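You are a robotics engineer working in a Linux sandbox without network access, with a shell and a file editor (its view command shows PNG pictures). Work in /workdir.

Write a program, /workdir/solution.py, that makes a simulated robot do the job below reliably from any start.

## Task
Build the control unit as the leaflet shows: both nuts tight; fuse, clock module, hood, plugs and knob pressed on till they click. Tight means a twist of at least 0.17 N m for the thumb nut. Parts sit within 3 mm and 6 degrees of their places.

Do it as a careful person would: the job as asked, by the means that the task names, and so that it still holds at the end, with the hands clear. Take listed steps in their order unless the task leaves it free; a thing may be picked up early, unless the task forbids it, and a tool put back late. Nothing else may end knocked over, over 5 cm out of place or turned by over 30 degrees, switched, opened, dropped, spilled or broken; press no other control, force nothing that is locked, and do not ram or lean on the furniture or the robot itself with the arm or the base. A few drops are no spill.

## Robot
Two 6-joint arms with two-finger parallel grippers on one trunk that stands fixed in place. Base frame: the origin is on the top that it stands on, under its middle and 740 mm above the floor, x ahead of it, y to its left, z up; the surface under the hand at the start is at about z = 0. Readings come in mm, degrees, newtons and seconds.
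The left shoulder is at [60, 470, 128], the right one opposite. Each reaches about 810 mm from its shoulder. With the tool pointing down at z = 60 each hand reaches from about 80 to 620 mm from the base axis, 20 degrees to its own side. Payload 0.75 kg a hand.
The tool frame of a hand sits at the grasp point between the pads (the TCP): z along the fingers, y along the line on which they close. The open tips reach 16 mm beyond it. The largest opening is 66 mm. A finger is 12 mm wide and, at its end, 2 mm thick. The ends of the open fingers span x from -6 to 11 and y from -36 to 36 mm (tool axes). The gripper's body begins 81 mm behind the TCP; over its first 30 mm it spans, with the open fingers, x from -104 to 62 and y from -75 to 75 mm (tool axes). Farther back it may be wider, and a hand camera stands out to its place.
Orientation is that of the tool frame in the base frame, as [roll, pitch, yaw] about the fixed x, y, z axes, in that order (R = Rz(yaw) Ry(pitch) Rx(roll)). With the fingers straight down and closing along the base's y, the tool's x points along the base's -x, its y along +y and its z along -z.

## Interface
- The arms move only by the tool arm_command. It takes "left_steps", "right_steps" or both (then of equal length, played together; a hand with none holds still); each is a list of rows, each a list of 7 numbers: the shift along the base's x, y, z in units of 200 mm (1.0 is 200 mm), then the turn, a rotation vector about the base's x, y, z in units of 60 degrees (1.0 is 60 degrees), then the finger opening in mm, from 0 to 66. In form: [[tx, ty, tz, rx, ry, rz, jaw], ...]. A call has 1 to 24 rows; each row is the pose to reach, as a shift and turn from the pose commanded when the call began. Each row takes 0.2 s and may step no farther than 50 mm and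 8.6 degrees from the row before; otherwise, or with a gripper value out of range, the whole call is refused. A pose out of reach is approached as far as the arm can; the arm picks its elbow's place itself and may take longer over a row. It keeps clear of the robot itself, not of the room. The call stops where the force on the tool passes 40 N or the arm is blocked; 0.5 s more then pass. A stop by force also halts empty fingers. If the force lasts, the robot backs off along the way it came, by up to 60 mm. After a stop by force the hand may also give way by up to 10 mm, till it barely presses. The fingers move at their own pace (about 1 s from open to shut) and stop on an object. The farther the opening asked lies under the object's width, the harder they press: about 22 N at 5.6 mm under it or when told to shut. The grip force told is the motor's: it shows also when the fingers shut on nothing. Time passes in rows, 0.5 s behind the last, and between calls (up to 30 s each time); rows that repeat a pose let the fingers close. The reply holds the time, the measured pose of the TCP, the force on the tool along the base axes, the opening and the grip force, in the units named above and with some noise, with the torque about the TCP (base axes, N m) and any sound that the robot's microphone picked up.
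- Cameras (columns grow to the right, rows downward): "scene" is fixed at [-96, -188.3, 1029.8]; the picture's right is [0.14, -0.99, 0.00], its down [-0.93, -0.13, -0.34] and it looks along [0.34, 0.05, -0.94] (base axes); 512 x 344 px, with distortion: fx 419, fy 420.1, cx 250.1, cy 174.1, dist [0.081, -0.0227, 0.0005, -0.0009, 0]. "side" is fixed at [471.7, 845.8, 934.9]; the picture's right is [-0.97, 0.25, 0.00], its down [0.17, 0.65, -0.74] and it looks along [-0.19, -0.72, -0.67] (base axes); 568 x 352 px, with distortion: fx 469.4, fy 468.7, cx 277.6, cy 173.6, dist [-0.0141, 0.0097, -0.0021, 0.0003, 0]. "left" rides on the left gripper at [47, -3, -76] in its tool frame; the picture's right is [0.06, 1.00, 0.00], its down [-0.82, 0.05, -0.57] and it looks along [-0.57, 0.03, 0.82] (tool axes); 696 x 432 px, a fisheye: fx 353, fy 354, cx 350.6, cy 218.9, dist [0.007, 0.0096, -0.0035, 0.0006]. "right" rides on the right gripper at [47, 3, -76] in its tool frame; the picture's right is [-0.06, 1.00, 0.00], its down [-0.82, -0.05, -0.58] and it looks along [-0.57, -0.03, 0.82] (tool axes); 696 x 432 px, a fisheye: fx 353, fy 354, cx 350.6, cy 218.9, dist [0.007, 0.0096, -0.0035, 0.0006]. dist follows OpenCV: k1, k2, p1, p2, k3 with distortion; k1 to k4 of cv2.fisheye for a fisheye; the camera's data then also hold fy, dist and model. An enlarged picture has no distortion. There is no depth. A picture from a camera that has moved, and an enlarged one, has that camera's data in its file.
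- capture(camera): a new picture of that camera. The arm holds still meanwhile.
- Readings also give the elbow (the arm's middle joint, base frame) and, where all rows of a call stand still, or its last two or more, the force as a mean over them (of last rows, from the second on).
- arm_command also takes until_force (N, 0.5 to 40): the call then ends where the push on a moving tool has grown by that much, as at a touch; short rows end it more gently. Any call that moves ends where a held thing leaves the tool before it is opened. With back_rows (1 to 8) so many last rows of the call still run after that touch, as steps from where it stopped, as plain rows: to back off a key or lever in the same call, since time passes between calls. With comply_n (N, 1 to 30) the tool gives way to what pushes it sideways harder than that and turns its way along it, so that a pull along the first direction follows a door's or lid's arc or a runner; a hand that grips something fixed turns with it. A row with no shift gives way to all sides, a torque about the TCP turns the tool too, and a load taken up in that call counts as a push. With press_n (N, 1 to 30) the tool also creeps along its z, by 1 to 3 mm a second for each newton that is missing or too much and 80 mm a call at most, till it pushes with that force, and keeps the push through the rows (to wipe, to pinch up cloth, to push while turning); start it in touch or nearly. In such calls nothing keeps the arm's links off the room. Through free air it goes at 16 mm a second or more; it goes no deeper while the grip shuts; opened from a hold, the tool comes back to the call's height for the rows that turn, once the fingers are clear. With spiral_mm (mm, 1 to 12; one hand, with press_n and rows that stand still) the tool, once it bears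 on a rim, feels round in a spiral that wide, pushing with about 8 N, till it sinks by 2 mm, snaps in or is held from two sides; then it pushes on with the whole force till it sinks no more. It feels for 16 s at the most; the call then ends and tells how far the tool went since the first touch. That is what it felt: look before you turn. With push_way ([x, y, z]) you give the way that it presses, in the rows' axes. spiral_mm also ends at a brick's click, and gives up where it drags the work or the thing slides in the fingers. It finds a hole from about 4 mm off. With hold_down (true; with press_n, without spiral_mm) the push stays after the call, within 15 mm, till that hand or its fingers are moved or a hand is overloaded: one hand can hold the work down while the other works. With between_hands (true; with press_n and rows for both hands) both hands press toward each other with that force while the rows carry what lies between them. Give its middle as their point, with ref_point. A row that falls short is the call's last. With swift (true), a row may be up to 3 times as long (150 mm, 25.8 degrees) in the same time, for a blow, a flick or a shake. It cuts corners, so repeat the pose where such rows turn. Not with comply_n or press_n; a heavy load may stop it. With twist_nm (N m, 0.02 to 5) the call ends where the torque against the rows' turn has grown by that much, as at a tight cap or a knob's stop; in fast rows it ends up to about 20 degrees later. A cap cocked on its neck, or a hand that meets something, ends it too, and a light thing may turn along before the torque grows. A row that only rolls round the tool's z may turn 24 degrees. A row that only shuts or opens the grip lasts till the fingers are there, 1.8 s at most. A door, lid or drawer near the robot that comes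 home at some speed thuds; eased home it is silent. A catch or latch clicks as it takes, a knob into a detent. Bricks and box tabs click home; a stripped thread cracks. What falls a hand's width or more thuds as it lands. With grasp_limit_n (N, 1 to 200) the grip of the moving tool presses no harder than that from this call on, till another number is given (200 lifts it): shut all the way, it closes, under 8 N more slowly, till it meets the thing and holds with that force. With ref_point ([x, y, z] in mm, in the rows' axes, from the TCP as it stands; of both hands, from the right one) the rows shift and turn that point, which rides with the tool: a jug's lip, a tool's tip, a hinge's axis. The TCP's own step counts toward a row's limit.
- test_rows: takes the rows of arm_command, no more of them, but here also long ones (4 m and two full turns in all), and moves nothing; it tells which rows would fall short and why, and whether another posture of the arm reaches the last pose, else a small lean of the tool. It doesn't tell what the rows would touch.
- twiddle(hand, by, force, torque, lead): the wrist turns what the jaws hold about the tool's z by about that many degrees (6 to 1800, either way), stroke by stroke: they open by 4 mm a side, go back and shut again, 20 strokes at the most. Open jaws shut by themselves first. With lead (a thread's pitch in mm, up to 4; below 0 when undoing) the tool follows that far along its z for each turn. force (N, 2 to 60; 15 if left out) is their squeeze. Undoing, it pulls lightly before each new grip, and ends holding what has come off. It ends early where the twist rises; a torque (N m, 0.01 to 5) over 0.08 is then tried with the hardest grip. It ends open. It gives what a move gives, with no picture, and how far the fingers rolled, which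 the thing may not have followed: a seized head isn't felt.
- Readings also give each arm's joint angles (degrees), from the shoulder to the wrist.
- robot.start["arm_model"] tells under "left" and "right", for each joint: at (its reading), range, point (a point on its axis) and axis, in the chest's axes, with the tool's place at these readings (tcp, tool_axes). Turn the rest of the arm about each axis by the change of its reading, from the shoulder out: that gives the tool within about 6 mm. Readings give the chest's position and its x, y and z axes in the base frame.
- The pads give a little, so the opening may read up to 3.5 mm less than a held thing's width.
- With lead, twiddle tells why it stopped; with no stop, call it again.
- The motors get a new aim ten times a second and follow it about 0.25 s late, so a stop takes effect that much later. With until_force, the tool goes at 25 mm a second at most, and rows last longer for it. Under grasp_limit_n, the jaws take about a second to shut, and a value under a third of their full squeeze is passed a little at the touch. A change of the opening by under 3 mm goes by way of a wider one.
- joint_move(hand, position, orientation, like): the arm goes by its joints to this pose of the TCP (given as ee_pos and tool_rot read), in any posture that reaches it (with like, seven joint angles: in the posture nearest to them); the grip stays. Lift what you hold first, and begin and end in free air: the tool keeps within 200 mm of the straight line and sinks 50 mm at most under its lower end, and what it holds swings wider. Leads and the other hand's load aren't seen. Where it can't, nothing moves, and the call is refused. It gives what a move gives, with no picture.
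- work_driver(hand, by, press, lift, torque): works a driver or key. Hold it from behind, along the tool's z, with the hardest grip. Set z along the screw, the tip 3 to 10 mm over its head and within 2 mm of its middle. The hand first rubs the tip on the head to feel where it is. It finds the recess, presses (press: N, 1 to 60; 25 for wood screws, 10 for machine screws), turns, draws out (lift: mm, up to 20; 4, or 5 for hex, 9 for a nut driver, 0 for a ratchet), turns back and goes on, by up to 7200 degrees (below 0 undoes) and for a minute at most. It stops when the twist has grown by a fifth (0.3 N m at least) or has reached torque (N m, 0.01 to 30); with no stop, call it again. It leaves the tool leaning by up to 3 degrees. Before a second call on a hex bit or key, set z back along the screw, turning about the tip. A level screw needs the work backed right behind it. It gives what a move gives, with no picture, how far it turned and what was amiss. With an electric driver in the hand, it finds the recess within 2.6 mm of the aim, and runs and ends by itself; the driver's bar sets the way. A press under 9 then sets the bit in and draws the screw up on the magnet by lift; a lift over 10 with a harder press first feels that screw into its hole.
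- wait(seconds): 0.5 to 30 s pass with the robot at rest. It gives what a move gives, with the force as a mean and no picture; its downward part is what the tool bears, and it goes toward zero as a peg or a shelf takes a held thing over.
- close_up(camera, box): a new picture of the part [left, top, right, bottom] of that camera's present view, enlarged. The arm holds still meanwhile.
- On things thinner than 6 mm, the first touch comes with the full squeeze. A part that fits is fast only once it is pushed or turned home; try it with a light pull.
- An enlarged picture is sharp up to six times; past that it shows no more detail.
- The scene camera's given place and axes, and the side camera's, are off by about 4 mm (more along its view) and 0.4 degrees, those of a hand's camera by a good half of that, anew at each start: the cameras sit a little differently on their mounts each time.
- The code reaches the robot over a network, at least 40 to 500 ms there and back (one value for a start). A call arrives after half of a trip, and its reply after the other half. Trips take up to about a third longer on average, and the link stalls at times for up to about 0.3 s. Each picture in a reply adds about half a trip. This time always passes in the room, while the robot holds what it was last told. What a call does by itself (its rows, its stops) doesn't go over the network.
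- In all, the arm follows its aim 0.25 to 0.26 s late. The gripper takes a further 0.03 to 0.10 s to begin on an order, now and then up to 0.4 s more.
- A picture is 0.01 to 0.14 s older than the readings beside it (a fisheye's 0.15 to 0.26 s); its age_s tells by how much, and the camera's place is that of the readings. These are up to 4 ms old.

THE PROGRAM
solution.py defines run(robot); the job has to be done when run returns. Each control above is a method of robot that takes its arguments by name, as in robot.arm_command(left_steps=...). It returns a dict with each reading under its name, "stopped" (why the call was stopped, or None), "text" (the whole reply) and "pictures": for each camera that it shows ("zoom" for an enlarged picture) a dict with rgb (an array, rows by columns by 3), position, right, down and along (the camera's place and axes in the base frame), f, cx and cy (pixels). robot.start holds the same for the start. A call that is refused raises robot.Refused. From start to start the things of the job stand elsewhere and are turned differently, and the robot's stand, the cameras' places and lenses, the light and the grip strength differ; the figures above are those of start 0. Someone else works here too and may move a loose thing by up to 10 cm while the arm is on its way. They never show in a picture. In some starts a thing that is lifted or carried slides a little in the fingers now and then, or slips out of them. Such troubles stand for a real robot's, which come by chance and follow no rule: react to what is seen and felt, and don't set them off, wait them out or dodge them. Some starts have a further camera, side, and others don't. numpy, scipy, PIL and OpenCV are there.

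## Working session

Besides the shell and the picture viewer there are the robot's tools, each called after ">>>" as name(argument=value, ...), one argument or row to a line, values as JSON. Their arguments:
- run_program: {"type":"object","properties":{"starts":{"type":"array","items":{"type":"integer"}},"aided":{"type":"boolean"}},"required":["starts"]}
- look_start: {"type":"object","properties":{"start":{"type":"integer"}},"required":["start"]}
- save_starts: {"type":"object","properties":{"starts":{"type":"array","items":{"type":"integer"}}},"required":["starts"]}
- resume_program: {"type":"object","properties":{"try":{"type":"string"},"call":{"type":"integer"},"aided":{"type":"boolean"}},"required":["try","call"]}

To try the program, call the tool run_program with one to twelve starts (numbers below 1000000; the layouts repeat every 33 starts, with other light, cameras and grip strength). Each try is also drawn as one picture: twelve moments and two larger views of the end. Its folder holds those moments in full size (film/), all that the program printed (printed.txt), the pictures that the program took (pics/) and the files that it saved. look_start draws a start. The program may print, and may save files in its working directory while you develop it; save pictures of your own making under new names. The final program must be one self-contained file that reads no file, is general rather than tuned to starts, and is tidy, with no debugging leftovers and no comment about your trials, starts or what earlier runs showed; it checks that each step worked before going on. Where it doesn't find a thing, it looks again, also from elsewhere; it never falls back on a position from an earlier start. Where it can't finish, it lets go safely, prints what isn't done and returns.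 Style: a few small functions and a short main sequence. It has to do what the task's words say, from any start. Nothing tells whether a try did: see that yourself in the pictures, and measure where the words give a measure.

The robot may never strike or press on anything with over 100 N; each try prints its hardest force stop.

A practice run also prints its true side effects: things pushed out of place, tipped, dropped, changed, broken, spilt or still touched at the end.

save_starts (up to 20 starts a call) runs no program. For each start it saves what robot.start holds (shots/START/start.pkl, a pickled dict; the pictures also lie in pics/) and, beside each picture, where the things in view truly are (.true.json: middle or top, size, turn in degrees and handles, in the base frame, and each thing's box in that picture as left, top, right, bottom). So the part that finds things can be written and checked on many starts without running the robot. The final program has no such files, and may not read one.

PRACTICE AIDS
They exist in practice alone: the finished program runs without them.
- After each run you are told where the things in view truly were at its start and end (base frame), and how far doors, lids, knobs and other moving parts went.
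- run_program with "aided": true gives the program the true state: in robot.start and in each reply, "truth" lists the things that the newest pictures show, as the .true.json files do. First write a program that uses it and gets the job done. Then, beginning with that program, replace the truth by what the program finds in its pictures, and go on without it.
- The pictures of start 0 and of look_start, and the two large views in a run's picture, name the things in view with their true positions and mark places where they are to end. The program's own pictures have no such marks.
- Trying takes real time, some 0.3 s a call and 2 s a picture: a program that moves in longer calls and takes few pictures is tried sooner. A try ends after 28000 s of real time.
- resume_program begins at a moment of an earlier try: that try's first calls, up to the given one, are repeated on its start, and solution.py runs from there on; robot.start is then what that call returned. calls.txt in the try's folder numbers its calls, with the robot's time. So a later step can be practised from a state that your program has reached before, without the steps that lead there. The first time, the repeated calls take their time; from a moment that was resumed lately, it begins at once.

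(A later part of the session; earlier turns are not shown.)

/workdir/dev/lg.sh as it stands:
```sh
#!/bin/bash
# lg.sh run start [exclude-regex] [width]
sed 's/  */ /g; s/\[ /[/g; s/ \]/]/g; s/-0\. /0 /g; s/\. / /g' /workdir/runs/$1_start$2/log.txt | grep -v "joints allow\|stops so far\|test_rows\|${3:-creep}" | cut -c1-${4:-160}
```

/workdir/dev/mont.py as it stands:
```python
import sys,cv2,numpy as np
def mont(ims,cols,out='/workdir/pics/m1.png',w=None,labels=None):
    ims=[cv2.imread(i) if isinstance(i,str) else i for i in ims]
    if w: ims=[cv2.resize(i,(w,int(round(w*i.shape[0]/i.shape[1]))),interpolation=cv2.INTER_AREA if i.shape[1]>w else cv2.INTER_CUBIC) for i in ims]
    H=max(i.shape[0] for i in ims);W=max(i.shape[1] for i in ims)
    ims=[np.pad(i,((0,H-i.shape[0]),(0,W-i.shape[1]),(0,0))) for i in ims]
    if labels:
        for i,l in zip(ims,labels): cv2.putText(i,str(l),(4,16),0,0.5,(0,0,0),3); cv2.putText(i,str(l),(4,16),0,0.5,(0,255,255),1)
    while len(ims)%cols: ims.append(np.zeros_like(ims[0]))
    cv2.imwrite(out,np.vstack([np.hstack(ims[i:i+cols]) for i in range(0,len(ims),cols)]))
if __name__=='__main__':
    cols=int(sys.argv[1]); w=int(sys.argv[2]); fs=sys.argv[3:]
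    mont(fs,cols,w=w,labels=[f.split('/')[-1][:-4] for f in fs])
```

>>> run_program(
  starts=[30,31,32,33,34,36,37,39,40,41,42,43],
)

```text
start 30: the program ran to its end; ended at 2664 s after 1421 calls; force stops 0; side effects: none; picture: runs/035_start30/film.png
truly, at the start (base frame, mm): control unit base middle [265.0, 0.0, 36.0], turned -90.0 degrees; supply board middle [433.0, -132.0, 22.0], turned -95.0 degrees; logic board middle [147.0, 25.0, 8.0], turned 133.0 degrees; display board middle [272.0, -223.0, 28.0], turned 162.0 degrees; spacer middle [260.0, 156.0, 25.0], turned 83.0 degrees; spacer middle [180.0, 310.0, 11.0], turned 119.0 degrees; spacer middle [160.0, -159.0, 11.0], turned -65.0 degrees; spacer middle [448.0, 11.0, 11.0], turned -52.0 degrees; thumb nut middle [167.0, 172.0, 7.0], turned -89.0 degrees; thumb nut middle [371.0, 8.0, 7.0], turned 32.0 degrees; blade fuse middle [367.0, -45.0, 3.0], turned 69.0 degrees; clock module middle [103.0, 222.0, 9.0], turned -27.0 degrees; terminal plug middle [345.0, 277.0, 13.0], turned 52.0 degrees; terminal plug middle [325.0, -73.0, 13.0], turned -107.0 degrees; control knob middle [458.0, 193.0, 11.0], turned -99.0 degrees; control unit hood middle [355.0, -414.0, 38.0], turned 103.0 degrees
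truly, at the end (base frame, mm): control unit base middle [265.0, -5.0, 36.0], turned -92.0 degrees; supply board middle [265.0, -5.0, 24.0], turned -92.0 degrees; logic board middle [265.0, -5.0, 47.0], turned -92.0 degrees; display board middle [265.0, -6.0, 78.0], turned -92.0 degrees; spacer middle [270.0, 56.0, 28.0], turned 100.0 degrees; spacer middle [266.0, -68.0, 51.0], turned -150.0 degrees; spacer middle [266.0, -67.0, 28.0], turned -98.0 degrees; spacer middle [270.0, 56.0, 51.0], turned -25.0 degrees; thumb nut middle [270.0, 57.0, 70.0], turned -79.0 degrees; thumb nut middle [266.0, -67.0, 70.0], turned 41.0 degrees; blade fuse middle [268.0, -13.0, 27.0], turned 88.0 degrees; clock module middle [268.0, -9.0, 51.0], turned -92.0 degrees; terminal plug middle [279.0, 9.0, 85.0], turned 89.0 degrees; terminal plug middle [278.0, -25.0, 85.0], turned -91.0 degrees; control knob middle [253.0, -24.0, 92.0], turned -28.0 degrees; control unit hood middle [265.0, -5.0, 45.0], turned -92.0 degrees
calibration [[-0.74  0.17  0.12  1.43 -1.7  -1.54  0.08  0.02  0.58  0.1  -0.11 -0.09 -0.76  0.71 -0.27]
 [-0.78  0.29 -0.33  1.96  0.72 -1.27 -2.15 -0.52  0.38 -0.02  0.03  0.01  0.76 -0.71  0.27]] 2958 4921
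spacer: the spacer is not where it was
spacer: the spacer is not where it was
spacer: the spacer is not where it was
spacer: the spacer is not where it was
knob: the knob could not be turned upright
The control unit is built.

start 31: the program ran to its end; ended at 1898 s after 1084 calls; force stops 0; side effects: none; picture: runs/035_start31/film.png
truly, at the start (base frame, mm): control unit base middle [268.0, -37.0, 36.0], turned -21.0 degrees; supply board middle [293.0, -243.0, 22.0], turned -93.0 degrees; logic board middle [371.0, -247.0, 21.0], turned -93.0 degrees; display board middle [138.0, -268.0, 19.0], turned 45.0 degrees; spacer middle [169.0, 76.0, 11.0], turned -109.0 degrees; spacer middle [140.0, -21.0, 11.0], turned 25.0 degrees; spacer middle [469.0, -35.0, 11.0], turned 157.0 degrees; spacer middle [138.0, 138.0, 11.0], turned -170.0 degrees; thumb nut middle [396.0, -33.0, 7.0], turned -166.0 degrees; thumb nut middle [272.0, 59.0, 21.0], turned -7.0 degrees; blade fuse middle [460.0, -91.0, 3.0], turned 156.0 degrees; clock module middle [453.0, -148.0, 9.0], turned 65.0 degrees; terminal plug middle [451.0, 14.0, 13.0], turned 65.0 degrees; terminal plug middle [389.0, -118.0, 13.0], turned 40.0 degrees; control knob middle [417.0, 82.0, 22.0], turned 105.0 degrees; control unit hood middle [305.0, -464.0, 38.0], turned -12.0 degrees
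truly, at the end (base frame, mm): control unit base middle [272.0, -34.0, 36.0], turned -25.0 degrees; supply board middle [271.0, -34.0, 24.0], turned -25.0 degrees; logic board middle [272.0, -35.0, 47.0], turned -25.0 degrees; display board middle [272.0, -34.0, 78.0], turned -25.0 degrees; spacer middle [329.0, -57.0, 28.0], turned -118.0 degrees; spacer middle [217.0, -6.0, 51.0], turned 51.0 degrees; spacer middle [329.0, -57.0, 51.0], turned 147.0 degrees; spacer middle [217.0, -6.0, 28.0], turned -143.0 degrees; thumb nut middle [216.0, -6.0, 70.0], turned 158.0 degrees; thumb nut middle [329.0, -57.0, 70.0], turned -79.0 degrees; blade fuse middle [279.0, -35.0, 27.0], turned -25.0 degrees; clock module middle [277.0, -34.0, 52.0], turned 155.0 degrees; terminal plug middle [264.0, -16.0, 85.0], turned -24.0 degrees; terminal plug middle [295.0, -30.0, 85.0], turned -24.0 degrees; control knob middle [284.0, -52.0, 92.0], turned 77.0 degrees; control unit hood middle [272.0, -34.0, 45.0], turned -25.0 degrees
calibration [[ 0.81  0.5  -0.12 -1.93 -0.16 -0.02 -2.   -1.03  2.82  0.02 -0.28 -0.19  0.49  0.39  0.67]
 [ 0.18  0.32 -0.29  0.04 -1.36  1.64  2.16 -0.2  -4.67  0.08  0.02  0.03 -0.49 -0.39 -0.67]] 2529 4134
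The control unit is built.

start 32: the program ran to its end; ended at 1056 s after 616 calls; force stops 0; side effects: none; picture: runs/035_start32/film.png
truly, at the start (base frame, mm): control unit base middle [265.0, -50.0, 36.0], turned -90.0 degrees; supply board middle [286.0, -243.0, 22.0], turned 56.0 degrees; logic board middle [438.0, -365.0, 8.0], turned -141.0 degrees; display board middle [158.0, -229.0, 16.0], turned 108.0 degrees; spacer middle [206.0, 21.0, 11.0], turned -95.0 degrees; spacer middle [157.0, 69.0, 11.0], turned 109.0 degrees; spacer middle [174.0, 223.0, 11.0], turned 75.0 degrees; spacer middle [139.0, -62.0, 11.0], turned -94.0 degrees; thumb nut middle [387.0, 192.0, 21.0], turned 177.0 degrees; thumb nut middle [220.0, 189.0, 21.0], turned 40.0 degrees; blade fuse middle [436.0, -128.0, 3.0], turned 35.0 degrees; clock module middle [333.0, 36.0, 9.0], turned -157.0 degrees; terminal plug middle [161.0, 163.0, 13.0], turned 105.0 degrees; terminal plug middle [375.0, -106.0, 13.0], turned 20.0 degrees; control knob middle [215.0, 48.0, 11.0], turned -1.0 degrees; control unit hood middle [406.0, -343.0, 45.0], turned 13.0 degrees
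truly, at the end (base frame, mm): control unit base middle [265.0, -49.0, 36.0], turned -90.0 degrees; supply board middle [265.0, -48.0, 24.0], turned -89.0 degrees; logic board middle [438.0, -365.0, 8.0], turned -141.0 degrees; display board middle [158.0, -229.0, 16.0], turned 108.0 degrees; spacer middle [206.0, 21.0, 11.0], turned -95.0 degrees; spacer middle [267.0, 14.0, 28.0], turned 101.0 degrees; spacer middle [174.0, 223.0, 11.0], turned 75.0 degrees; spacer middle [268.0, -111.0, 28.0], turned -106.0 degrees; thumb nut middle [387.0, 192.0, 21.0], turned 177.0 degrees; thumb nut middle [220.0, 189.0, 21.0], turned 40.0 degrees; blade fuse middle [268.0, -56.0, 28.0], turned 91.0 degrees; clock module middle [333.0, 36.0, 9.0], turned -157.0 degrees; terminal plug middle [161.0, 163.0, 13.0], turned 105.0 degrees; terminal plug middle [375.0, -106.0, 13.0], turned 20.0 degrees; control knob middle [215.0, 48.0, 11.0], turned -1.0 degrees; control unit hood middle [406.0, -343.0, 45.0], turned 13.0 degrees
calibration [[-0.61  0.23 -0.31  2.48  3.1  -0.41 -2.6  -2.05  0.36  0.06 -0.17 -0.1   0.25 -1.51 -0.87]
 [ 1.11  0.37 -0.18 -2.52  1.29  1.85  2.96  0.6  -0.75  0.31 -0.01  0.01 -0.25  1.51  0.87]] 2893 4912
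supply board: the right arm was stopped: stopped in row 5 (right hand): the held thing left the tool; the commanded pose is now the measured one
logic board: there is no way to grasp the logic board
logic board: there is no way to grasp the logic board
logic board: no logic board is to be seen
logic board: there is no way to grasp the logic board
logic board: there is no way to grasp the logic board
Not done: logic board, clock module, spacer, spacer, display board, nut, nut, hood, green plug, orange plug, knob

start 33: the program ran to its end; ended at 2062 s after 1155 calls; force stops 0; side effects: none; picture: runs/035_start33/film.png
truly, at the start (base frame, mm): control unit base middle [224.0, -34.0, 36.0], turned 3.0 degrees; supply board middle [337.0, -263.0, 22.0], turned -90.0 degrees; logic board middle [169.0, -340.0, 8.0], turned -81.0 degrees; display board middle [194.0, -207.0, 25.0], turned -19.0 degrees; spacer middle [237.0, 242.0, 11.0], turned 113.0 degrees; spacer middle [323.0, 112.0, 25.0], turned 119.0 degrees; spacer middle [345.0, -30.0, 11.0], turned 7.0 degrees; spacer middle [192.0, 136.0, 11.0], turned 160.0 degrees; thumb nut middle [428.0, 74.0, 21.0], turned 60.0 degrees; thumb nut middle [387.0, -128.0, 7.0], turned 1.0 degrees; blade fuse middle [346.0, -143.0, 3.0], turned 115.0 degrees; clock module middle [91.0, 56.0, 9.0], turned -56.0 degrees; terminal plug middle [436.0, -120.0, 13.0], turned -95.0 degrees; terminal plug middle [352.0, 224.0, 13.0], turned 160.0 degrees; control knob middle [210.0, -126.0, 8.0], turned -96.0 degrees; control unit hood middle [359.0, -429.0, 38.0], turned 33.0 degrees
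truly, at the end (base frame, mm): control unit base middle [232.0, -26.0, 36.0], turned 3.0 degrees; supply board middle [233.0, -25.0, 24.0], turned 3.0 degrees; logic board middle [232.0, -26.0, 47.0], turned 3.0 degrees; display board middle [233.0, -26.0, 78.0], turned 3.0 degrees; spacer middle [294.0, -20.0, 28.0], turned 28.0 degrees; spacer middle [170.0, -26.0, 28.0], turned 93.0 degrees; spacer middle [171.0, -26.0, 51.0], turned 30.0 degrees; spacer middle [294.0, -20.0, 51.0], turned 127.0 degrees; thumb nut middle [170.0, -26.0, 70.0], turned -3.0 degrees; thumb nut middle [294.0, -20.0, 70.0], turned -36.0 degrees; blade fuse middle [241.0, -22.0, 28.0], turned 3.0 degrees; clock module middle [236.0, -23.0, 51.0], turned 3.0 degrees; terminal plug middle [217.0, -13.0, 85.0], turned 2.0 degrees; terminal plug middle [252.0, -11.0, 85.0], turned -177.0 degrees; control knob middle [252.0, -36.0, 92.0], turned -76.0 degrees; control unit hood middle [232.0, -26.0, 45.0], turned 2.0 degrees
calibration [[ 0.84 -0.39  0.1  -2.13  0.08  1.1   0.28 -1.85 -2.34 -0.01 -0.04  0.    0.7   1.1   0.61]
 [ 0.57 -0.26  0.17 -1.   -1.62  4.47 -1.42  2.31 -0.36 -0.04 -0.08 -0.04 -0.7  -1.1  -0.61]] 1970 3435
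The control unit is built.

start 34: the program ran to its end; ended at 892 s after 471 calls; force stops 0; side effects: none; picture: runs/035_start34/film.png
truly, at the start (base frame, mm): control unit base middle [113.0, -42.0, 36.0], turned 98.0 degrees; supply board middle [158.0, -283.0, 9.0], turned -105.0 degrees; logic board middle [420.0, -290.0, 21.0], turned 72.0 degrees; display board middle [247.0, -293.0, 29.0], turned -94.0 degrees; spacer middle [353.0, -139.0, 11.0], turned 176.0 degrees; spacer middle [318.0, -195.0, 11.0], turned -123.0 degrees; spacer middle [418.0, 179.0, 11.0], turned 150.0 degrees; spacer middle [307.0, -212.0, 7.0], turned 174.0 degrees; thumb nut middle [234.0, -102.0, 7.0], turned -156.0 degrees; thumb nut middle [219.0, 91.0, 21.0], turned 101.0 degrees; blade fuse middle [318.0, 172.0, 3.0], turned -27.0 degrees; clock module middle [544.0, 195.0, 9.0], turned 65.0 degrees; terminal plug middle [118.0, 105.0, 13.0], turned -74.0 degrees; terminal plug middle [350.0, -94.0, 13.0], turned 16.0 degrees; control knob middle [457.0, -103.0, 8.0], turned 71.0 degrees; control unit hood middle [309.0, -532.0, 38.0], turned 114.0 degrees
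truly, at the end (base frame, mm): control unit base middle [113.0, -41.0, 36.0], turned 98.0 degrees; supply board middle [113.0, -42.0, 24.0], turned 98.0 degrees; logic board middle [420.0, -290.0, 21.0], turned 72.0 degrees; display board middle [247.0, -293.0, 29.0], turned -94.0 degrees; spacer middle [353.0, -139.0, 11.0], turned 176.0 degrees; spacer middle [318.0, -195.0, 11.0], turned -123.0 degrees; spacer middle [418.0, 179.0, 11.0], turned 150.0 degrees; spacer middle [307.0, -212.0, 7.0], turned 174.0 degrees; thumb nut middle [234.0, -102.0, 7.0], turned -156.0 degrees; thumb nut middle [219.0, 91.0, 21.0], turned 101.0 degrees; blade fuse middle [109.0, -34.0, 27.0], turned -82.0 degrees; clock module middle [544.0, 195.0, 9.0], turned 65.0 degrees; terminal plug middle [118.0, 105.0, 13.0], turned -74.0 degrees; terminal plug middle [350.0, -94.0, 13.0], turned 16.0 degrees; control knob middle [457.0, -103.0, 8.0], turned 71.0 degrees; control unit hood middle [309.0, -532.0, 38.0], turned 114.0 degrees
calibration [[-0.43  0.36 -0.74  0.34 -0.18  0.79 -1.07  0.98  1.63 -0.09 -0.13 -0.09 -0.6   0.71 -0.62]
 [-0.78  0.07  0.26  1.39  0.27  0.94 -1.09  2.84 -2.2   0.24 -0.09 -0.08  0.6  -0.71  0.62]] 2705 4253
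fuse: the fuse is not where it was
fuse: the fuse is not home
fuse: there is no way to grasp the fuse
fuse: there is no way to grasp the fuse
fuse: the fingers missed the fuse
Not done: fuse, spacer, spacer, logic board, clock module, spacer, spacer, display board, nut, nut, hood, green plug, orange plug, knob

start 36: the program ran to its end; ended at 1586 s after 1025 calls; force stops 0; side effects: none; picture: runs/035_start36/film.png
truly, at the start (base frame, mm): control unit base middle [260.0, -43.0, 36.0], turned -88.0 degrees; supply board middle [171.0, -299.0, 18.0], turned -174.0 degrees; logic board middle [377.0, -63.0, 8.0], turned -71.0 degrees; display board middle [97.0, -160.0, 16.0], turned -95.0 degrees; spacer middle [153.0, 102.0, 11.0], turned 30.0 degrees; spacer middle [273.0, 73.0, 25.0], turned 95.0 degrees; spacer middle [460.0, 250.0, 11.0], turned -97.0 degrees; spacer middle [292.0, -158.0, 11.0], turned -126.0 degrees; thumb nut middle [502.0, 216.0, 7.0], turned -116.0 degrees; thumb nut middle [158.0, -11.0, 7.0], turned -10.0 degrees; blade fuse middle [466.0, 23.0, 3.0], turned -106.0 degrees; clock module middle [409.0, 89.0, 17.0], turned -90.0 degrees; terminal plug middle [487.0, 165.0, 13.0], turned -171.0 degrees; terminal plug middle [333.0, 40.0, 13.0], turned -180.0 degrees; control knob middle [182.0, 192.0, 8.0], turned 138.0 degrees; control unit hood middle [266.0, -463.0, 38.0], turned 137.0 degrees
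truly, at the end (base frame, mm): control unit base middle [252.0, -41.0, 36.0], turned -92.0 degrees; logic board middle [252.0, -41.0, 47.0], turned -92.0 degrees; display board middle [252.0, -41.0, 78.0], turned -92.0 degrees; spacer middle [253.0, -103.0, 28.0], turned 60.0 degrees; spacer middle [258.0, 21.0, 28.0], turned 77.0 degrees; spacer middle [257.0, 21.0, 51.0], turned -174.0 degrees; thumb nut middle [258.0, 21.0, 70.0], turned 173.0 degrees; thumb nut middle [253.0, -103.0, 70.0], turned -80.0 degrees; blade fuse middle [255.0, -49.0, 28.0], turned 88.0 degrees; clock module middle [255.0, -46.0, 51.0], turned -92.0 degrees; terminal plug middle [267.0, -26.0, 85.0], turned 89.0 degrees; terminal plug middle [265.0, -60.0, 85.0], turned -92.0 degrees; control knob middle [240.0, -59.0, 92.0], turned 69.0 degrees; control unit hood middle [252.0, -41.0, 45.0], turned -92.0 degrees; buzzer middle [295.0, 285.0, 16.0], turned 0.0 degrees; small capacitor middle [240.0, 285.0, 22.0], turned -90.0 degrees
calibration [[ 0.45  0.24 -0.51 -2.65 -2.07 -1.97  0.78  3.23 -2.61  0.11 -0.04 -0.08 -0.35  2.47  0.22]
 [-1.16  0.08  0.09  2.77 -1.3  -6.52 -4.45  1.    2.31  0.18 -0.   -0.07  0.35 -2.47 -0.22]] 2589 4491
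The control unit is built.

start 37: the program ran to its end; ended at 2050 s after 1229 calls; force stops 0; side effects: none; picture: runs/035_start37/film.png
truly, at the start (base frame, mm): control unit base middle [264.0, -51.0, 36.0], turned -98.0 degrees; supply board middle [226.0, -240.0, 22.0], turned -88.0 degrees; logic board middle [304.0, -238.0, 21.0], turned -88.0 degrees; display board middle [56.0, -252.0, 23.0], turned 156.0 degrees; spacer middle [193.0, 269.0, 11.0], turned -74.0 degrees; spacer middle [389.0, 255.0, 23.0], turned -94.0 degrees; spacer middle [197.0, 189.0, 7.0], turned -92.0 degrees; spacer middle [335.0, 49.0, 11.0], turned 21.0 degrees; thumb nut middle [103.0, 100.0, 7.0], turned 169.0 degrees; thumb nut middle [364.0, -87.0, 7.0], turned -92.0 degrees; blade fuse middle [156.0, 33.0, 3.0], turned 70.0 degrees; clock module middle [291.0, 54.0, 7.0], turned 180.0 degrees; terminal plug middle [98.0, -61.0, 13.0], turned 79.0 degrees; terminal plug middle [382.0, 11.0, 13.0], turned 173.0 degrees; control knob middle [170.0, -171.0, 11.0], turned 142.0 degrees; control unit hood middle [315.0, -434.0, 38.0], turned 109.0 degrees
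truly, at the end (base frame, mm): control unit base middle [265.0, -50.0, 36.0], turned -100.0 degrees; supply board middle [264.0, -50.0, 24.0], turned -99.0 degrees; logic board middle [265.0, -50.0, 47.0], turned -100.0 degrees; display board middle [265.0, -50.0, 78.0], turned -100.0 degrees; spacer middle [257.0, -111.0, 51.0], turned -96.0 degrees; spacer middle [278.0, 11.0, 28.0], turned -23.0 degrees; spacer middle [277.0, 11.0, 51.0], turned 5.0 degrees; thumb nut middle [278.0, 11.0, 70.0], turned -173.0 degrees; thumb nut middle [257.0, -111.0, 70.0], turned -95.0 degrees; blade fuse middle [266.0, -58.0, 27.0], turned -99.0 degrees; clock module middle [267.0, -54.0, 51.0], turned -100.0 degrees; terminal plug middle [281.0, -38.0, 85.0], turned 81.0 degrees; terminal plug middle [275.0, -71.0, 85.0], turned -100.0 degrees; control knob middle [250.0, -67.0, 92.0], turned -170.0 degrees; control unit hood middle [265.0, -50.0, 45.0], turned -100.0 degrees; buzzer middle [300.0, 280.0, 16.0], turned -4.0 degrees
calibration [[ 0.67 -0.23  0.15 -1.42  2.45 -0.4  -1.13 -0.09 -1.68  0.17 -0.14 -0.1   0.87  0.14  0.69]
 [ 1.08 -0.11 -0.1  -2.41  0.36  2.44 -0.82 -1.32 -3.12  0.18  0.12  0.12 -0.87 -0.14 -0.69]] 2042 3593
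clock module: the clock module is not where it was
clock module: the clock module is not where it was
The control unit is built.

start 39: the program ran to its end; ended at 2016 s after 1259 calls; force stops 0; side effects: none; picture: runs/035_start39/film.png
truly, at the start (base frame, mm): control unit base middle [244.0, -42.0, 36.0], turned -83.0 degrees; supply board middle [158.0, -186.0, 16.0], turned 175.0 degrees; logic board middle [345.0, -315.0, 18.0], turned 11.0 degrees; display board middle [340.0, -50.0, 16.0], turned -86.0 degrees; spacer middle [154.0, 89.0, 11.0], turned 2.0 degrees; spacer middle [412.0, 85.0, 11.0], turned 45.0 degrees; spacer middle [169.0, 129.0, 7.0], turned 96.0 degrees; spacer middle [369.0, -156.0, 11.0], turned 85.0 degrees; thumb nut middle [207.0, 170.0, 21.0], turned 123.0 degrees; thumb nut middle [159.0, -125.0, 7.0], turned -20.0 degrees; blade fuse middle [302.0, 69.0, 3.0], turned -163.0 degrees; clock module middle [414.0, -51.0, 9.0], turned -7.0 degrees; terminal plug middle [461.0, 68.0, 13.0], turned 140.0 degrees; terminal plug middle [400.0, 16.0, 13.0], turned 136.0 degrees; control knob middle [155.0, 23.0, 8.0], turned 177.0 degrees; control unit hood middle [232.0, -498.0, 38.0], turned 64.0 degrees
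truly, at the end (base frame, mm): control unit base middle [243.0, -43.0, 36.0], turned -84.0 degrees; supply board middle [243.0, -43.0, 24.0], turned -84.0 degrees; logic board middle [243.0, -43.0, 47.0], turned -85.0 degrees; display board middle [242.0, -43.0, 78.0], turned -84.0 degrees; spacer middle [252.0, -104.0, 28.0], turned -68.0 degrees; spacer middle [239.0, 20.0, 28.0], turned 35.0 degrees; spacer middle [252.0, -104.0, 51.0], turned 0.0 degrees; spacer middle [240.0, 19.0, 51.0], turned 122.0 degrees; thumb nut middle [252.0, -104.0, 70.0], turned 39.0 degrees; thumb nut middle [239.0, 19.0, 70.0], turned -14.0 degrees; blade fuse middle [247.0, -51.0, 28.0], turned 96.0 degrees; clock module middle [246.0, -47.0, 51.0], turned 95.0 degrees; terminal plug middle [255.0, -27.0, 85.0], turned 96.0 degrees; terminal plug middle [258.0, -61.0, 85.0], turned 96.0 degrees; control knob middle [233.0, -63.0, 92.0], turned 153.0 degrees; control unit hood middle [243.0, -43.0, 45.0], turned -84.0 degrees
calibration [[-0.7  -0.01  0.07  2.73  0.7   1.87  1.25  2.79  0.75  0.16 -0.08 -0.07 -0.51  0.48 -0.27]
 [-0.33 -0.1  -0.22  1.99  0.52  0.3  -0.41  1.92 -1.02  0.04 -0.2  -0.15  0.51 -0.48  0.27]] 2673 4436
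fuse: the fingers missed the fuse
fuse: the fingers missed the fuse
spacer: the spacer is not where it was
The control unit is built.

start 40: the program ran to its end; ended at 3086 s after 1568 calls; force stops 0; side effects: none; picture: runs/035_start40/film.png
truly, at the start (base frame, mm): control unit base middle [292.0, -48.0, 36.0], turned 90.0 degrees; supply board middle [92.0, -253.0, 9.0], turned 154.0 degrees; logic board middle [410.0, -342.0, 16.0], turned 94.0 degrees; display board middle [152.0, -43.0, 16.0], turned 58.0 degrees; spacer middle [159.0, 158.0, 11.0], turned 81.0 degrees; spacer middle [431.0, 44.0, 11.0], turned -54.0 degrees; spacer middle [198.0, 259.0, 7.0], turned -178.0 degrees; spacer middle [321.0, 107.0, 25.0], turned -136.0 degrees; thumb nut middle [495.0, 198.0, 7.0], turned -76.0 degrees; thumb nut middle [244.0, -204.0, 15.0], turned 156.0 degrees; blade fuse middle [414.0, -70.0, 3.0], turned 48.0 degrees; clock module middle [377.0, -127.0, 9.0], turned -168.0 degrees; terminal plug middle [95.0, 172.0, 13.0], turned -170.0 degrees; terminal plug middle [388.0, 25.0, 13.0], turned -92.0 degrees; control knob middle [187.0, 131.0, 11.0], turned -98.0 degrees; control unit hood middle [275.0, -441.0, 38.0], turned 94.0 degrees
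truly, at the end (base frame, mm): control unit base middle [284.0, -45.0, 36.0], turned 87.0 degrees; supply board middle [284.0, -45.0, 24.0], turned 87.0 degrees; logic board middle [283.0, -46.0, 47.0], turned 87.0 degrees; display board middle [284.0, -46.0, 78.0], turned 86.0 degrees; spacer middle [277.0, -107.0, 28.0], turned 104.0 degrees; spacer middle [277.0, -107.0, 51.0], turned -13.0 degrees; spacer middle [285.0, 16.0, 51.0], turned 161.0 degrees; spacer middle [284.0, 16.0, 28.0], turned -134.0 degrees; thumb nut middle [277.0, -107.0, 70.0], turned -114.0 degrees; thumb nut middle [284.0, 17.0, 70.0], turned 127.0 degrees; blade fuse middle [281.0, -36.0, 27.0], turned 87.0 degrees; clock module middle [280.0, -42.0, 51.0], turned -93.0 degrees; terminal plug middle [269.0, -60.0, 85.0], turned -92.0 degrees; terminal plug middle [271.0, -26.0, 85.0], turned -93.0 degrees; control knob middle [296.0, -27.0, 92.0], turned -34.0 degrees; control unit hood middle [284.0, -45.0, 45.0], turned 86.0 degrees
calibration [[ 0.62 -0.    0.06 -2.    2.35  1.23 -1.32 -0.95 -0.24  0.22 -0.08 -0.03 -0.34  2.72  0.28]
 [-1.32 -0.08  0.37  4.76  1.04 -0.42  1.41  3.77 -0.34  0.27 -0.04 -0.07  0.34 -2.72 -0.28]] 2730 4750
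fuse: the fuse is not where it was
fuse: the fuse is not home
hood: the right arm was stopped: stopped in row 5 (right hand): the held thing left the tool; the commanded pose is now the measured one
knob: the knob does not go in
The control unit is built.

start 41: the program ran to its end; ended at 1708 s after 1036 calls; force stops 0; side effects: none; picture: runs/035_start41/film.png
truly, at the start (base frame, mm): control unit base middle [243.0, -109.0, 36.0], turned -16.0 degrees; supply board middle [177.0, -328.0, 22.0], turned -81.0 degrees; logic board middle [254.0, -315.0, 21.0], turned -81.0 degrees; display board middle [252.0, -509.0, 16.0], turned -88.0 degrees; spacer middle [351.0, 173.0, 11.0], turned 93.0 degrees; spacer middle [441.0, -105.0, 11.0], turned -180.0 degrees; spacer middle [185.0, 87.0, 11.0], turned 6.0 degrees; spacer middle [372.0, -59.0, 11.0], turned -44.0 degrees; thumb nut middle [146.0, 234.0, 7.0], turned 157.0 degrees; thumb nut middle [77.0, 99.0, 7.0], turned 0.0 degrees; blade fuse middle [112.0, -57.0, 3.0], turned -7.0 degrees; clock module middle [480.0, 164.0, 9.0], turned -158.0 degrees; terminal plug middle [372.0, -178.0, 13.0], turned -83.0 degrees; terminal plug middle [245.0, 172.0, 13.0], turned -46.0 degrees; control knob middle [284.0, 175.0, 8.0], turned 171.0 degrees; control unit hood middle [390.0, -478.0, 38.0], turned -114.0 degrees
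truly, at the end (base frame, mm): control unit base middle [243.0, -108.0, 36.0], turned -16.0 degrees; supply board middle [243.0, -108.0, 24.0], turned -16.0 degrees; logic board middle [243.0, -108.0, 47.0], turned -17.0 degrees; display board middle [243.0, -108.0, 78.0], turned -17.0 degrees; spacer middle [185.0, -88.0, 28.0], turned -12.0 degrees; spacer middle [303.0, -122.0, 51.0], turned 163.0 degrees; spacer middle [185.0, -88.0, 51.0], turned -9.0 degrees; spacer middle [304.0, -123.0, 28.0], turned -47.0 degrees; thumb nut middle [185.0, -88.0, 70.0], turned -173.0 degrees; thumb nut middle [304.0, -122.0, 70.0], turned -69.0 degrees; blade fuse middle [252.0, -108.0, 28.0], turned -16.0 degrees; clock module middle [248.0, -106.0, 51.0], turned 164.0 degrees; terminal plug middle [233.0, -90.0, 85.0], turned -16.0 degrees; terminal plug middle [265.0, -100.0, 85.0], turned -17.0 degrees; control knob middle [258.0, -124.0, 92.0], turned 135.0 degrees; control unit hood middle [243.0, -108.0, 45.0], turned -16.0 degrees
calibration [[-0.29  0.39 -0.26 -0.35 -0.97 -3.13 -2.3   3.33  0.17 -0.01 -0.05 -0.1   0.13 -0.71  0.36]
 [ 0.56  0.46 -0.19 -2.98  0.33 -1.94  1.25  1.9  -0.43  0.19 -0.19 -0.17 -0.13  0.71 -0.36]] 3190 5005
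The control unit is built.

start 42: the program ran to its end; ended at 2125 s after 1323 calls; force stops 0; side effects: none; picture: runs/035_start42/film.png
truly, at the start (base frame, mm): control unit base middle [262.0, -72.0, 36.0], turned 152.0 degrees; supply board middle [182.0, -259.0, 22.0], turned -114.0 degrees; logic board middle [291.0, -238.0, 20.0], turned -107.0 degrees; display board middle [55.0, -222.0, 25.0], turned 115.0 degrees; spacer middle [440.0, 54.0, 11.0], turned 31.0 degrees; spacer middle [235.0, 194.0, 25.0], turned -111.0 degrees; spacer middle [250.0, 56.0, 11.0], turned 25.0 degrees; spacer middle [142.0, -66.0, 11.0], turned -85.0 degrees; thumb nut middle [396.0, -7.0, 7.0], turned -57.0 degrees; thumb nut middle [365.0, 228.0, 7.0], turned -176.0 degrees; blade fuse middle [301.0, 28.0, 3.0], turned -50.0 degrees; clock module middle [151.0, 38.0, 9.0], turned 85.0 degrees; terminal plug middle [423.0, 231.0, 7.0], turned -140.0 degrees; terminal plug middle [170.0, 168.0, 13.0], turned 158.0 degrees; control knob middle [174.0, 115.0, 8.0], turned -116.0 degrees; control unit hood middle [443.0, -492.0, 38.0], turned -92.0 degrees
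truly, at the end (base frame, mm): control unit base middle [256.0, -78.0, 36.0], turned 149.0 degrees; supply board middle [256.0, -78.0, 24.0], turned 149.0 degrees; logic board middle [255.0, -78.0, 47.0], turned 149.0 degrees; display board middle [256.0, -77.0, 78.0], turned 149.0 degrees; spacer middle [201.0, -49.0, 51.0], turned 16.0 degrees; spacer middle [308.0, -112.0, 51.0], turned -95.0 degrees; spacer middle [308.0, -112.0, 28.0], turned -10.0 degrees; thumb nut middle [308.0, -112.0, 70.0], turned -126.0 degrees; thumb nut middle [201.0, -49.0, 70.0], turned 160.0 degrees; clock module middle [250.0, -78.0, 51.0], turned 150.0 degrees; terminal plug middle [262.0, -97.0, 85.0], turned -31.0 degrees; terminal plug middle [233.0, -80.0, 85.0], turned 149.0 degrees; control knob middle [245.0, -58.0, 92.0], turned -150.0 degrees; control unit hood middle [256.0, -78.0, 45.0], turned 149.0 degrees; buzzer middle [295.0, 285.0, 16.0], turned 0.0 degrees; power relay middle [355.0, 285.0, 22.0], turned 0.0 degrees
calibration [[-0.63  0.03 -0.29  1.31  0.3  -0.72  0.03 -2.46  2.21 -0.07 -0.16 -0.09 -0.46 -0.42 -0.23]
 [-0.28 -0.05 -0.09  0.12  1.05  2.98  2.5   2.35 -2.15  0.02 -0.08 -0.05  0.46  0.42  0.23]] 2570 4172
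spacer: the spacer is not where it was
spacer: the spacer is not where it was
spacer: the spacer is not where it was
The control unit is built.

start 43: the program ran to its end; ended at 1591 s after 977 calls; force stops 0; side effects: none; picture: runs/035_start43/film.png
truly, at the start (base frame, mm): control unit base middle [248.0, -37.0, 36.0], turned -115.0 degrees; supply board middle [164.0, -301.0, 9.0], turned -93.0 degrees; logic board middle [366.0, -242.0, 12.0], turned -178.0 degrees; display board middle [244.0, -252.0, 29.0], turned -88.0 degrees; spacer middle [368.0, 246.0, 11.0], turned 43.0 degrees; spacer middle [177.0, 217.0, 11.0], turned -125.0 degrees; spacer middle [142.0, -16.0, 11.0], turned 135.0 degrees; spacer middle [213.0, 231.0, 11.0], turned 75.0 degrees; thumb nut middle [351.0, 16.0, 7.0], turned -35.0 degrees; thumb nut middle [386.0, -64.0, 7.0], turned 1.0 degrees; blade fuse middle [149.0, 39.0, 3.0], turned -126.0 degrees; clock module middle [107.0, 172.0, 9.0], turned 129.0 degrees; terminal plug middle [490.0, 180.0, 13.0], turned 32.0 degrees; terminal plug middle [539.0, 184.0, 13.0], turned 154.0 degrees; control knob middle [419.0, -174.0, 10.0], turned 0.0 degrees; control unit hood middle [363.0, -464.0, 38.0], turned -15.0 degrees
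truly, at the end (base frame, mm): control unit base middle [247.0, -42.0, 36.0], turned -117.0 degrees; supply board middle [247.0, -42.0, 24.0], turned -117.0 degrees; logic board middle [247.0, -42.0, 47.0], turned -118.0 degrees; display board middle [247.0, -42.0, 78.0], turned -117.0 degrees; spacer middle [278.0, 13.0, 51.0], turned 34.0 degrees; spacer middle [222.0, -98.0, 28.0], turned 155.0 degrees; spacer middle [221.0, -98.0, 51.0], turned 137.0 degrees; spacer middle [278.0, 13.0, 28.0], turned 35.0 degrees; thumb nut middle [222.0, -98.0, 70.0], turned -85.0 degrees; thumb nut middle [278.0, 12.0, 70.0], turned -24.0 degrees; blade fuse middle [246.0, -50.0, 29.0], turned -117.0 degrees; clock module middle [248.0, -47.0, 51.0], turned 63.0 degrees; terminal plug middle [266.0, -35.0, 85.0], turned 62.0 degrees; terminal plug middle [250.0, -65.0, 85.0], turned 63.0 degrees; control knob middle [228.0, -54.0, 92.0], turned 65.0 degrees; control unit hood middle [247.0, -42.0, 45.0], turned -117.0 degrees
calibration [[ 1.01 -0.11  0.07 -1.34  1.37 -0.2   0.66  1.38  1.47  0.02  0.03  0.01  0.62  1.19  0.13]
 [ 0.24  0.03 -0.07  1.08 -1.66  2.59 -1.52  2.59  2.01  0.27 -0.15 -0.11 -0.62 -1.19 -0.13]] 2544 3936
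The control unit is built.
```

```bash
cd /workdir; dev/lg.sh 035 32 "creep\|bear" 170 | sed -n '/checkpoint 4 /,$p' | head -30; echo; dev/lg.sh 035 34 "creep\|bear" 170 | sed -n '/checkpoint 1 /,$p' | head -90
```

```text
checkpoint 4 call 347 clock 547.30
examine right [0.3 -0.7 -1.2 -0.1 -0.7 0.3] tilt 0.90 0.47 o 0.72 [0 0 0.] [p35]
TROUBLE logic board: there is no way to grasp the logic board 
survey tray:0.38 foam:0.45 rack:0.53 hood:0.59 logi:0.30 disp:0.44 gree:0.53 spac:0.52 oran:0.51 spac:0.51 cloc:0.49 nut:0.46 knob:0.40 nut:0.39
examine right [0.7 -0.7 -2.4 -4.4 -2.5 -0.1] tilt 0.65 0.30 o 0.46 [0 0 0.] [p36]
TROUBLE logic board: there is no way to grasp the logic board 
survey tray:0.41 foam:0.47 rack:0.52 hood:0.60 disp:0.47 gree:0.58 spac:0.56 spac:0.50 oran:0.49 cloc:0.46 nut:0.44 nut:0.40 knob:0.40
strays 0.00 0.00 0.00 0.00
TROUBLE logic board: no logic board is to be seen 
survey tray:0.38 foam:0.48 rack:0.51 hood:0.59 logi:0.30 disp:0.44 gree:0.54 spac:0.54 oran:0.51 spac:0.50 cloc:0.47 nut:0.44 knob:0.39 nut:0.38
examine right [0.8 -0.9 -1.3 -0.7 1.1 -0.3] tilt 4.26 0.30 o 0.48 [0 0 0.] [p37]
TROUBLE logic board: there is no way to grasp the logic board 
survey tray:0.41 foam:0.46 rack:0.51 hood:0.60 logi:0.34 disp:0.44 gree:0.53 spac:0.53 spac:0.52 oran:0.51 cloc:0.46 nut:0.40 nut:0.40 knob:0.39
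examine right [0.5 -0.5 -2.2 -10.7 -4.4 -0.4] tilt 8.44 0.29 o 0.46 [0 0 0.] [p38]
TROUBLE logic board: there is no way to grasp the logic board 

checkpoint 1 call 97 clock 164.80
examine left [-0.1 -0.8 -2.3 1.2 2.5 -1.] tilt 89.91 0.68 0.66 o 0.79 [0 0 1.8] [p8]
hover [0.4 0.5 0 0 0 0.6] 0.86 tilt 0.02 [0 14.6 4.4] [p9]
shut [-0.7 0.8 0.2 0.2 0.2 0.2] 13.40 14.30
down [-0.4 -0.8 -0.8 0 0 -0.3]
examine right [-0.1 -1.8 -5.2 0.4 -1.6 -1.6] tilt 91.57 0.23 0.24 o 0.84 [0 0 2.7] [p10]
hover [-0.1 -0.1 0 0 0 0.] 0.01 tilt 34.98 [0 15.7 18.2] [p11]
TROUBLE fuse: the fuse is not where it was 
survey tray:0.38 foam:0.46 rack:0.57 hood:0.49 logi:0.58 disp:0.39 cloc:0.61 spac:0.56 gree:0.55 spac:0.53 spac:0.52 fuse:0.52 spac:0.51 oran:0.49 nut:0.47 nut:0.42 knob:
examine right [1 0 -2.5 -0.7 1.2 0.] tilt 89.07 0.27 0.63 o 0.82 [0 0 2.1] [p12]
hover [0.7 0.6 0 0 0.1 0.3] 0.73 tilt 44.98 [0 16 20.] [p13]
shut [1.1 -0.7 0.1 0.1 -0.2 0.1] 18.00 18.70
in hand [-0.4 0.4 -0.5 0.5 0.5 0.1] 0.78 18.00 [p14]
track [0.1 0.2 -0.1 0 0 -0.6] -0.07 27 0.57 0.59 [p15]
guide [0 0 0 0 0 0.1] 0.56
 close in 0.47 [0.3 0.5 -0.1 -0.2 0.3 0.9]
in hand [0.1 0.1 -0.4 0.1 -0.7 0.2] 0.90 18.00 [p16]
probe [0.9 0.6 2.6 -0.2 -0.3 0.9] [4.4 4.4] [-1.4, -0.8, 7.4]
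home 1.38 [2.8, 3.7, 26.1]
track [0 -1.6 -0.8 0 0 0.7] -0.90 27 0.54 0.54 [p17]
placed [0.4 0.7 -0.9 -0.3 0.8 0.2] 0.59 0.50 [p18]
 close in 0.66 [0.2 0.6 1.1 0.2 -0.1 -0.2]
TROUBLE fuse: the fuse is not home 
survey tray:0.42 foam:0.45 rack:0.54 hood:0.49 logi:0.56 disp:0.37 cloc:0.61 gree:0.55 spac:0.54 spac:0.52 spac:0.49 spac:0.48 oran:0.48 nut:0.47 nut:0.39 knob:0.31
strays 0.25 0.27 0.24 0.19 0.24 0.19 0.25 0.26 0.26 0.30 0.26 0.30 0.26 0.20
examine right [1.1 4.3 14 21.4 119 30.2] tilt 118.15 0.16 0.23 o 0.48 [0 0 -0.] [p19]
TROUBLE fuse: there is no way to grasp the fuse 
survey tray:0.44 foam:0.47 rack:0.55 hood:0.50 logi:0.55 disp:0.39 cloc:0.59 gree:0.55 spac:0.53 spac:0.50 oran:0.49 spac:0.49 nut:0.49 spac:0.44 nut:0.37 knob:0.31
strays 0.34 0.20 0.26 0.18 0.30 0.14 0.24 0.19 0.29 0.25 0.26 0.19 0.14
examine right [7.2 -6.4 11.6 6 6.3 106.6] tilt 92.39 0.13 0.19 o 0.33 [0 0 0.] [p20]
TROUBLE fuse: there is no way to grasp the fuse 
survey tray:0.38 foam:0.45 rack:0.55 hood:0.49 logi:0.54 disp:0.42 cloc:0.62 spac:0.56 spac:0.54 spac:0.53 spac:0.52 gree:0.50 oran:0.46 nut:0.41 nut:0.36 knob:0.32
strays 0.20 0.28 0.12 0.18 0.22 0.17 0.30 0.30 0.23 0.23 0.21 0.26 0.29 0.24
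examine left [-7.9 1.8 -2.7 -107.8 15.9 114.5] tilt 3.91 0.23 0.37 o 0.59 [0 0 -0.] [p21]
hover [-0.7 -0.5 0 0 0 0.2] 0.62 tilt 0.04 [0 -3.4 25.5] [p22]
shut [-0.2 -0.1 0.2 0 -0.1 0.] 0.10 18.70
TROUBLE fuse: the fingers missed the fuse 
```

```bash
cd /workdir && dev/lg.sh 035 34 "creep" 170 | sed -n '/\[p15\]/,/TROUBLE/p'; echo; dev/lg.sh 035 40 "creep" 150 | sed -n '/checkpoint 1 /,/checkpoint 2 /p' | tail -60; grep -c snap runs/035_start*/log.txt; ls runs/035_start34
```

```text
track [0.1 0.2 -0.1 0 0 -0.6] -0.07 27 0.57 0.59 [p15]
guide [0 0 0 0 0 0.1] 0.56
 close in 0.47 [0.3 0.5 -0.1 -0.2 0.3 0.9]
 bear 3.61 [-0.3, -1.3, 5.5] [0.2 0.4]
 bear 2.11 [-0.9, 1.0, 7.6] [0.1 0.1]
 bear -0.39 [-1.4, -0.8, 7.4] [0.1 -0.3]
in hand [0.1 0.1 -0.4 0.1 -0.7 0.2] 0.90 18.00 [p16]
probe [0.9 0.6 2.6 -0.2 -0.3 0.9] [4.4 4.4] [-1.4, -0.8, 7.4]
 bear 7.58 [0.4, 1.5, 12.5] [0 0.]
 bear 7.48 [0.7, -0.6, 16.1] [0 0.1]
 bear 7.48 [0.1, -3.1, 21.6] [-0.1 0.]
 bear 7.38 [2.8, 3.7, 26.1] [0 0.1]
home 1.38 [2.8, 3.7, 26.1]
track [0 -1.6 -0.8 0 0 0.7] -0.90 27 0.54 0.54 [p17]
placed [0.4 0.7 -0.9 -0.3 0.8 0.2] 0.59 0.50 [p18]
 close in 0.66 [0.2 0.6 1.1 0.2 -0.1 -0.2]
 bear 18.00 [-0.3, 0.3, 6.6] [-0.3 -1.]
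 bear 18.00 [-1.1, -1.9, 16.4] [0.1 0.3]
 bear 17.90 [-0.4, -0.7, 17.7] [-0.1 0.]
 bear 17.80 [-1.3, -0.4, 25.2] [0 -0.]
TROUBLE fuse: the fuse is not home 

survey tray:0.41 foam:0.48 rack:0.47 hood:0.49 logi:0.48 disp:0.44 spac:0.59 gree:0.56 spac:0.55 spac:0.53 nut:0.51 cloc:0.48 spac:0.44 oran:0.44 knob
examine right [-5.3 3.4 1.4 61.8 64.8 -0.6] tilt 89.54 0.12 0.81 o 0.89 [0 0 1.2] [p10]
hover [0.6 0.3 0 0 0 -0.1] 0.88 tilt 0.01 [0 13.7 18.4] [p11]
shut [0.2 0 -0.4 0.2 0 -0.1] 17.80 18.70
 bear 5.53 [-0.3, 0.7, 8.6] [0 0.2]
down [-0.3 -0.9 4 0.7 0 0.1]
examine right [-0.2 -3.2 3.8 1.8 3.3 -0.1] tilt 93.74 0.70 0.72 o 0.79 [0 0 -2.4] [p12]
hover [-5 3.5 0 0 0 0.6] 0.73 tilt 54.99 [0 14 21.7] [p13]
 bear 2.80 [0.2, -3.4, 6.8] [0.1 0.1]
shut [0.1 2.3 3.1 0.7 0 -0.2] 17.80 18.70
in hand [-0.1 0.1 -0.3 0 7.8 0.5] 0.85 17.80 [p14]
track [0 -0.2 -1 0.1 0 -0.] -1.02 1 0.60 0.60 [p15]
guide [-0.1 0 0 0 0 0.] 0.58
 close in 0.88 [0.6 -0.4 0.5 0 -0.1 -0.4]
 close in 0.68 [-0.4 -0.6 -1 0.2 -0.3 -0.2]
 bear 0.35 [0.4, 0.4, 2.2] [0.3 0.6]
in hand [0.6 0.1 -0.3 0.3 2.9 0.1] 0.85 17.80 [p16]
probe [0.9 0 3.5 0.5 -3.2 0.] [3.6 3.5] [0.4, 0.4, 2.2]
 bear 6.29 [0.1, 0.4, 4.7] [0.5 0.4]
 bear 5.94 [-0.6, 1.1, 8.4] [0.2 1.4]
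 bear 5.86 [0.1, -1.5, 12.0] [-0.5 -1.]
 bear 5.79 [-0.4, -2.4, 14.8] [-0.5 -0.4]
 bear 5.91 [-1.6, -2.0, 19.1] [-0.2 0.1]
 bear 5.81 [-0.9, -3.0, 22.9] [-0.1 0.4]
home -0.19 [-0.9, -3.0, 22.9]
track [-0.1 0.2 0 0 0.2 0.3] -1.03 1 0.72 0.72 [p17]
placed [-1.7 2.3 -3.4 -2.3 -7.3 0.6] 0.33 0.19 [p18]
TROUBLE fuse: the fuse is not home 
survey tray:0.41 foam:0.53 rack:0.48 hood:0.54 logi:0.48 disp:0.45 spac:0.60 spac:0.58 spac:0.56 spac:0.55 gree:0.55 nut:0.50 cloc:0.48 oran:0.44 knob
track [-0.2 0.5 -0.1 0 0.4 0.] -0.09 1 0.61 0.61 [p19]
placed [1.6 -1.8 9.4 -0.4 -4.7 -0.3] 0.28 0.11 [p20]
strays 0.17 0.26 0.26 0.30 0.43 0.15 0.25 0.22 0.58 0.26 0.18 0.24 0.21 0.26
examine left [-0.1 -1.2 -0.6 1.1 0.8 1.] tilt 112.24 0.68 0.68 o 0.83 [0 0 0.6] [p21]
hover [1.3 1.3 0 0 0 -0.5] 0.87 tilt 22.24 [0 13.6 17.1] [p22]
 bear 0.72 [1.0, -0.9, 4.8] [-0.1 0.2]
 bear 0.24 [1.3, -1.5, 8.2] [-0.1 0.4]
shut [-0.6 0.3 0.9 0.6 0 -0.5] 17.50 18.70
 bear 4.64 [0.1, 0.7, 6.5] [-0.1 0.2]
down [-0.6 -0.1 3.1 0.3 -0.2 -0.1]
examine left [-1.3 -1.9 -0.6 -1.1 -0.8 0.5] tilt 89.24 0.85 0.85 o 0.88 [0 0 0.4] [p23]
hover [0.4 -0.8 0 0 -0.1 0.6] 0.86 tilt 44.99 [0 15.1 20.] [p24]
 bear -0.56 [1.6, -0.4, 4.3] [-0.1 0.2]
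shut [-0.5 -1 -0.4 -0.5 0.3 0.2] 18.10 18.70
in hand [0.4 0.2 -0.4 0.6 -1.1 -0.4] 0.87 18.10 [p25]
track [-1.5 -1 -1.2 0 -0.3 -0.5] -1.28 2 0.59 0.66 [p26]
guide [0 0 0 0 0 0.1] 0.64
 close in 1.40 [0.3 0.6 0.5 0.7 1.6 1.2]
 close in 1.08 [0.5 1.2 -0.6 -1 -0.4 -0.3]
 close in 2.42 [0.3 2.4 -0.3 0 0 -0.1]
 close in 0.67 [0.1 0.8 -0.1 -0.4 -0.4 -0.5]
 bear 4.14 [-2.1, 0.6, 6.0] [0.4 -0.8]
 bear 3.46 [0.1, -0.2, 7.5] [-0.2 0.5]
 bear 1.88 [0.0, 3.2, 8.1] [0.4 0.3]
 ** heard: snap
 bear -1.27 [0.2, 0.0, 8.0] [-0.2 0.2]
 bear 7.04 [-1.1, 1.0, 11.4] [0 0.]
 bear 6.95 [-0.9, 0.7, 12.1] [0 -0.1]
 bear 6.95 [-1.2, 2.3, 14.2] [0 0.]
home 0.95 [-1.2, 2.3, 14.2]
checkpoint 2 call 400 clock 845.30
runs/035_start30/log.txt:6
runs/035_start31/log.txt:6
runs/035_start32/log.txt:1
runs/035_start33/log.txt:6
runs/035_start34/log.txt:0
runs/035_start36/log.txt:6
runs/035_start37/log.txt:6
runs/035_start39/log.txt:6
runs/035_start40/log.txt:6
runs/035_start41/log.txt:6
runs/035_start42/log.txt:6
runs/035_start43/log.txt:6
calls.txt
ck_1.pkl
film
film.png
log.txt
p001_examine.jpg
p002_hover.jpg
p003_in_hand.jpg
p004_track.jpg
p005_in_hand.jpg
p006_track.jpg
p007_placed.jpg
p008_examine.jpg
p009_hover.jpg
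p010_examine.jpg
p011_hover.jpg
p012_examine.jpg
p013_hover.jpg
p014_in_hand.jpg
p015_track.jpg
p016_in_hand.jpg
p017_track.jpg
p018_placed.jpg
p019_examine.jpg
p020_examine.jpg
p021_examine.jpg
p022_hover.jpg
pics
printed.txt
solution.py
survey0.pkl
survey1.pkl
survey2.pkl
survey3.pkl
survey4.pkl
```

```bash
cd /workdir && head -3 runs/035_start34/calls.txt | cut -c1-300; grep -n "close_up" runs/035_start34/calls.txt | sed -n 18,34p | cut -c1-200; grep -h "\*\*" runs/035_start*/log.txt | sed 's/[0-9]\+/N/g' | sort | uniq -c | sort -rn | head -20; python3 dev/mont.py 3 520 runs/035_start34/p01[4678]*.jpg runs/035_start34/p02[01]*.jpg
```

```text
1 1.8 s arm_command
2 3.8 s arm_command
3 8.0 s arm_command
209:209 366.5 s close_up
212:212 369.7 s close_up
220:220 382.3 s close_up
230:230 397.0 s close_up
232:232 398.8 s close_up
311:311 547.2 s close_up
313:313 550.4 s close_up
315:315 563.5 s close_up
317:317 565.2 s close_up
381:381 691.1 s close_up
383:383 693.5 s close_up
385:385 709.4 s close_up
387:387 711.1 s close_up
452:452 840.4 s close_up
454:454 842.5 s close_up
457:457 866.8 s close_up
459:459 868.7 s close_up
     60    ** heard: snap
     16    ** stopped in row N (right hand): the torque grew by the amount asked; the commanded pose is now the measured one
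      7    ** right hand out of reach, approached as far as the arm can: row N (row N: the arm would meet the robot's body; short by N.N mm and N.N degrees)
      5    ** stopped in row N (left hand): the torque grew by the amount asked; the commanded pose is now the measured one
      3    ** right hand out of reach, approached as far as the arm can: row N (row N: the arm is stretched; short by N.N mm and N.N degrees)
      2    ** stopped in row N (right hand): the held thing left the tool; the commanded pose is now the measured one
      1    ** heard: snap, snap
      1    ** heard: pop
```

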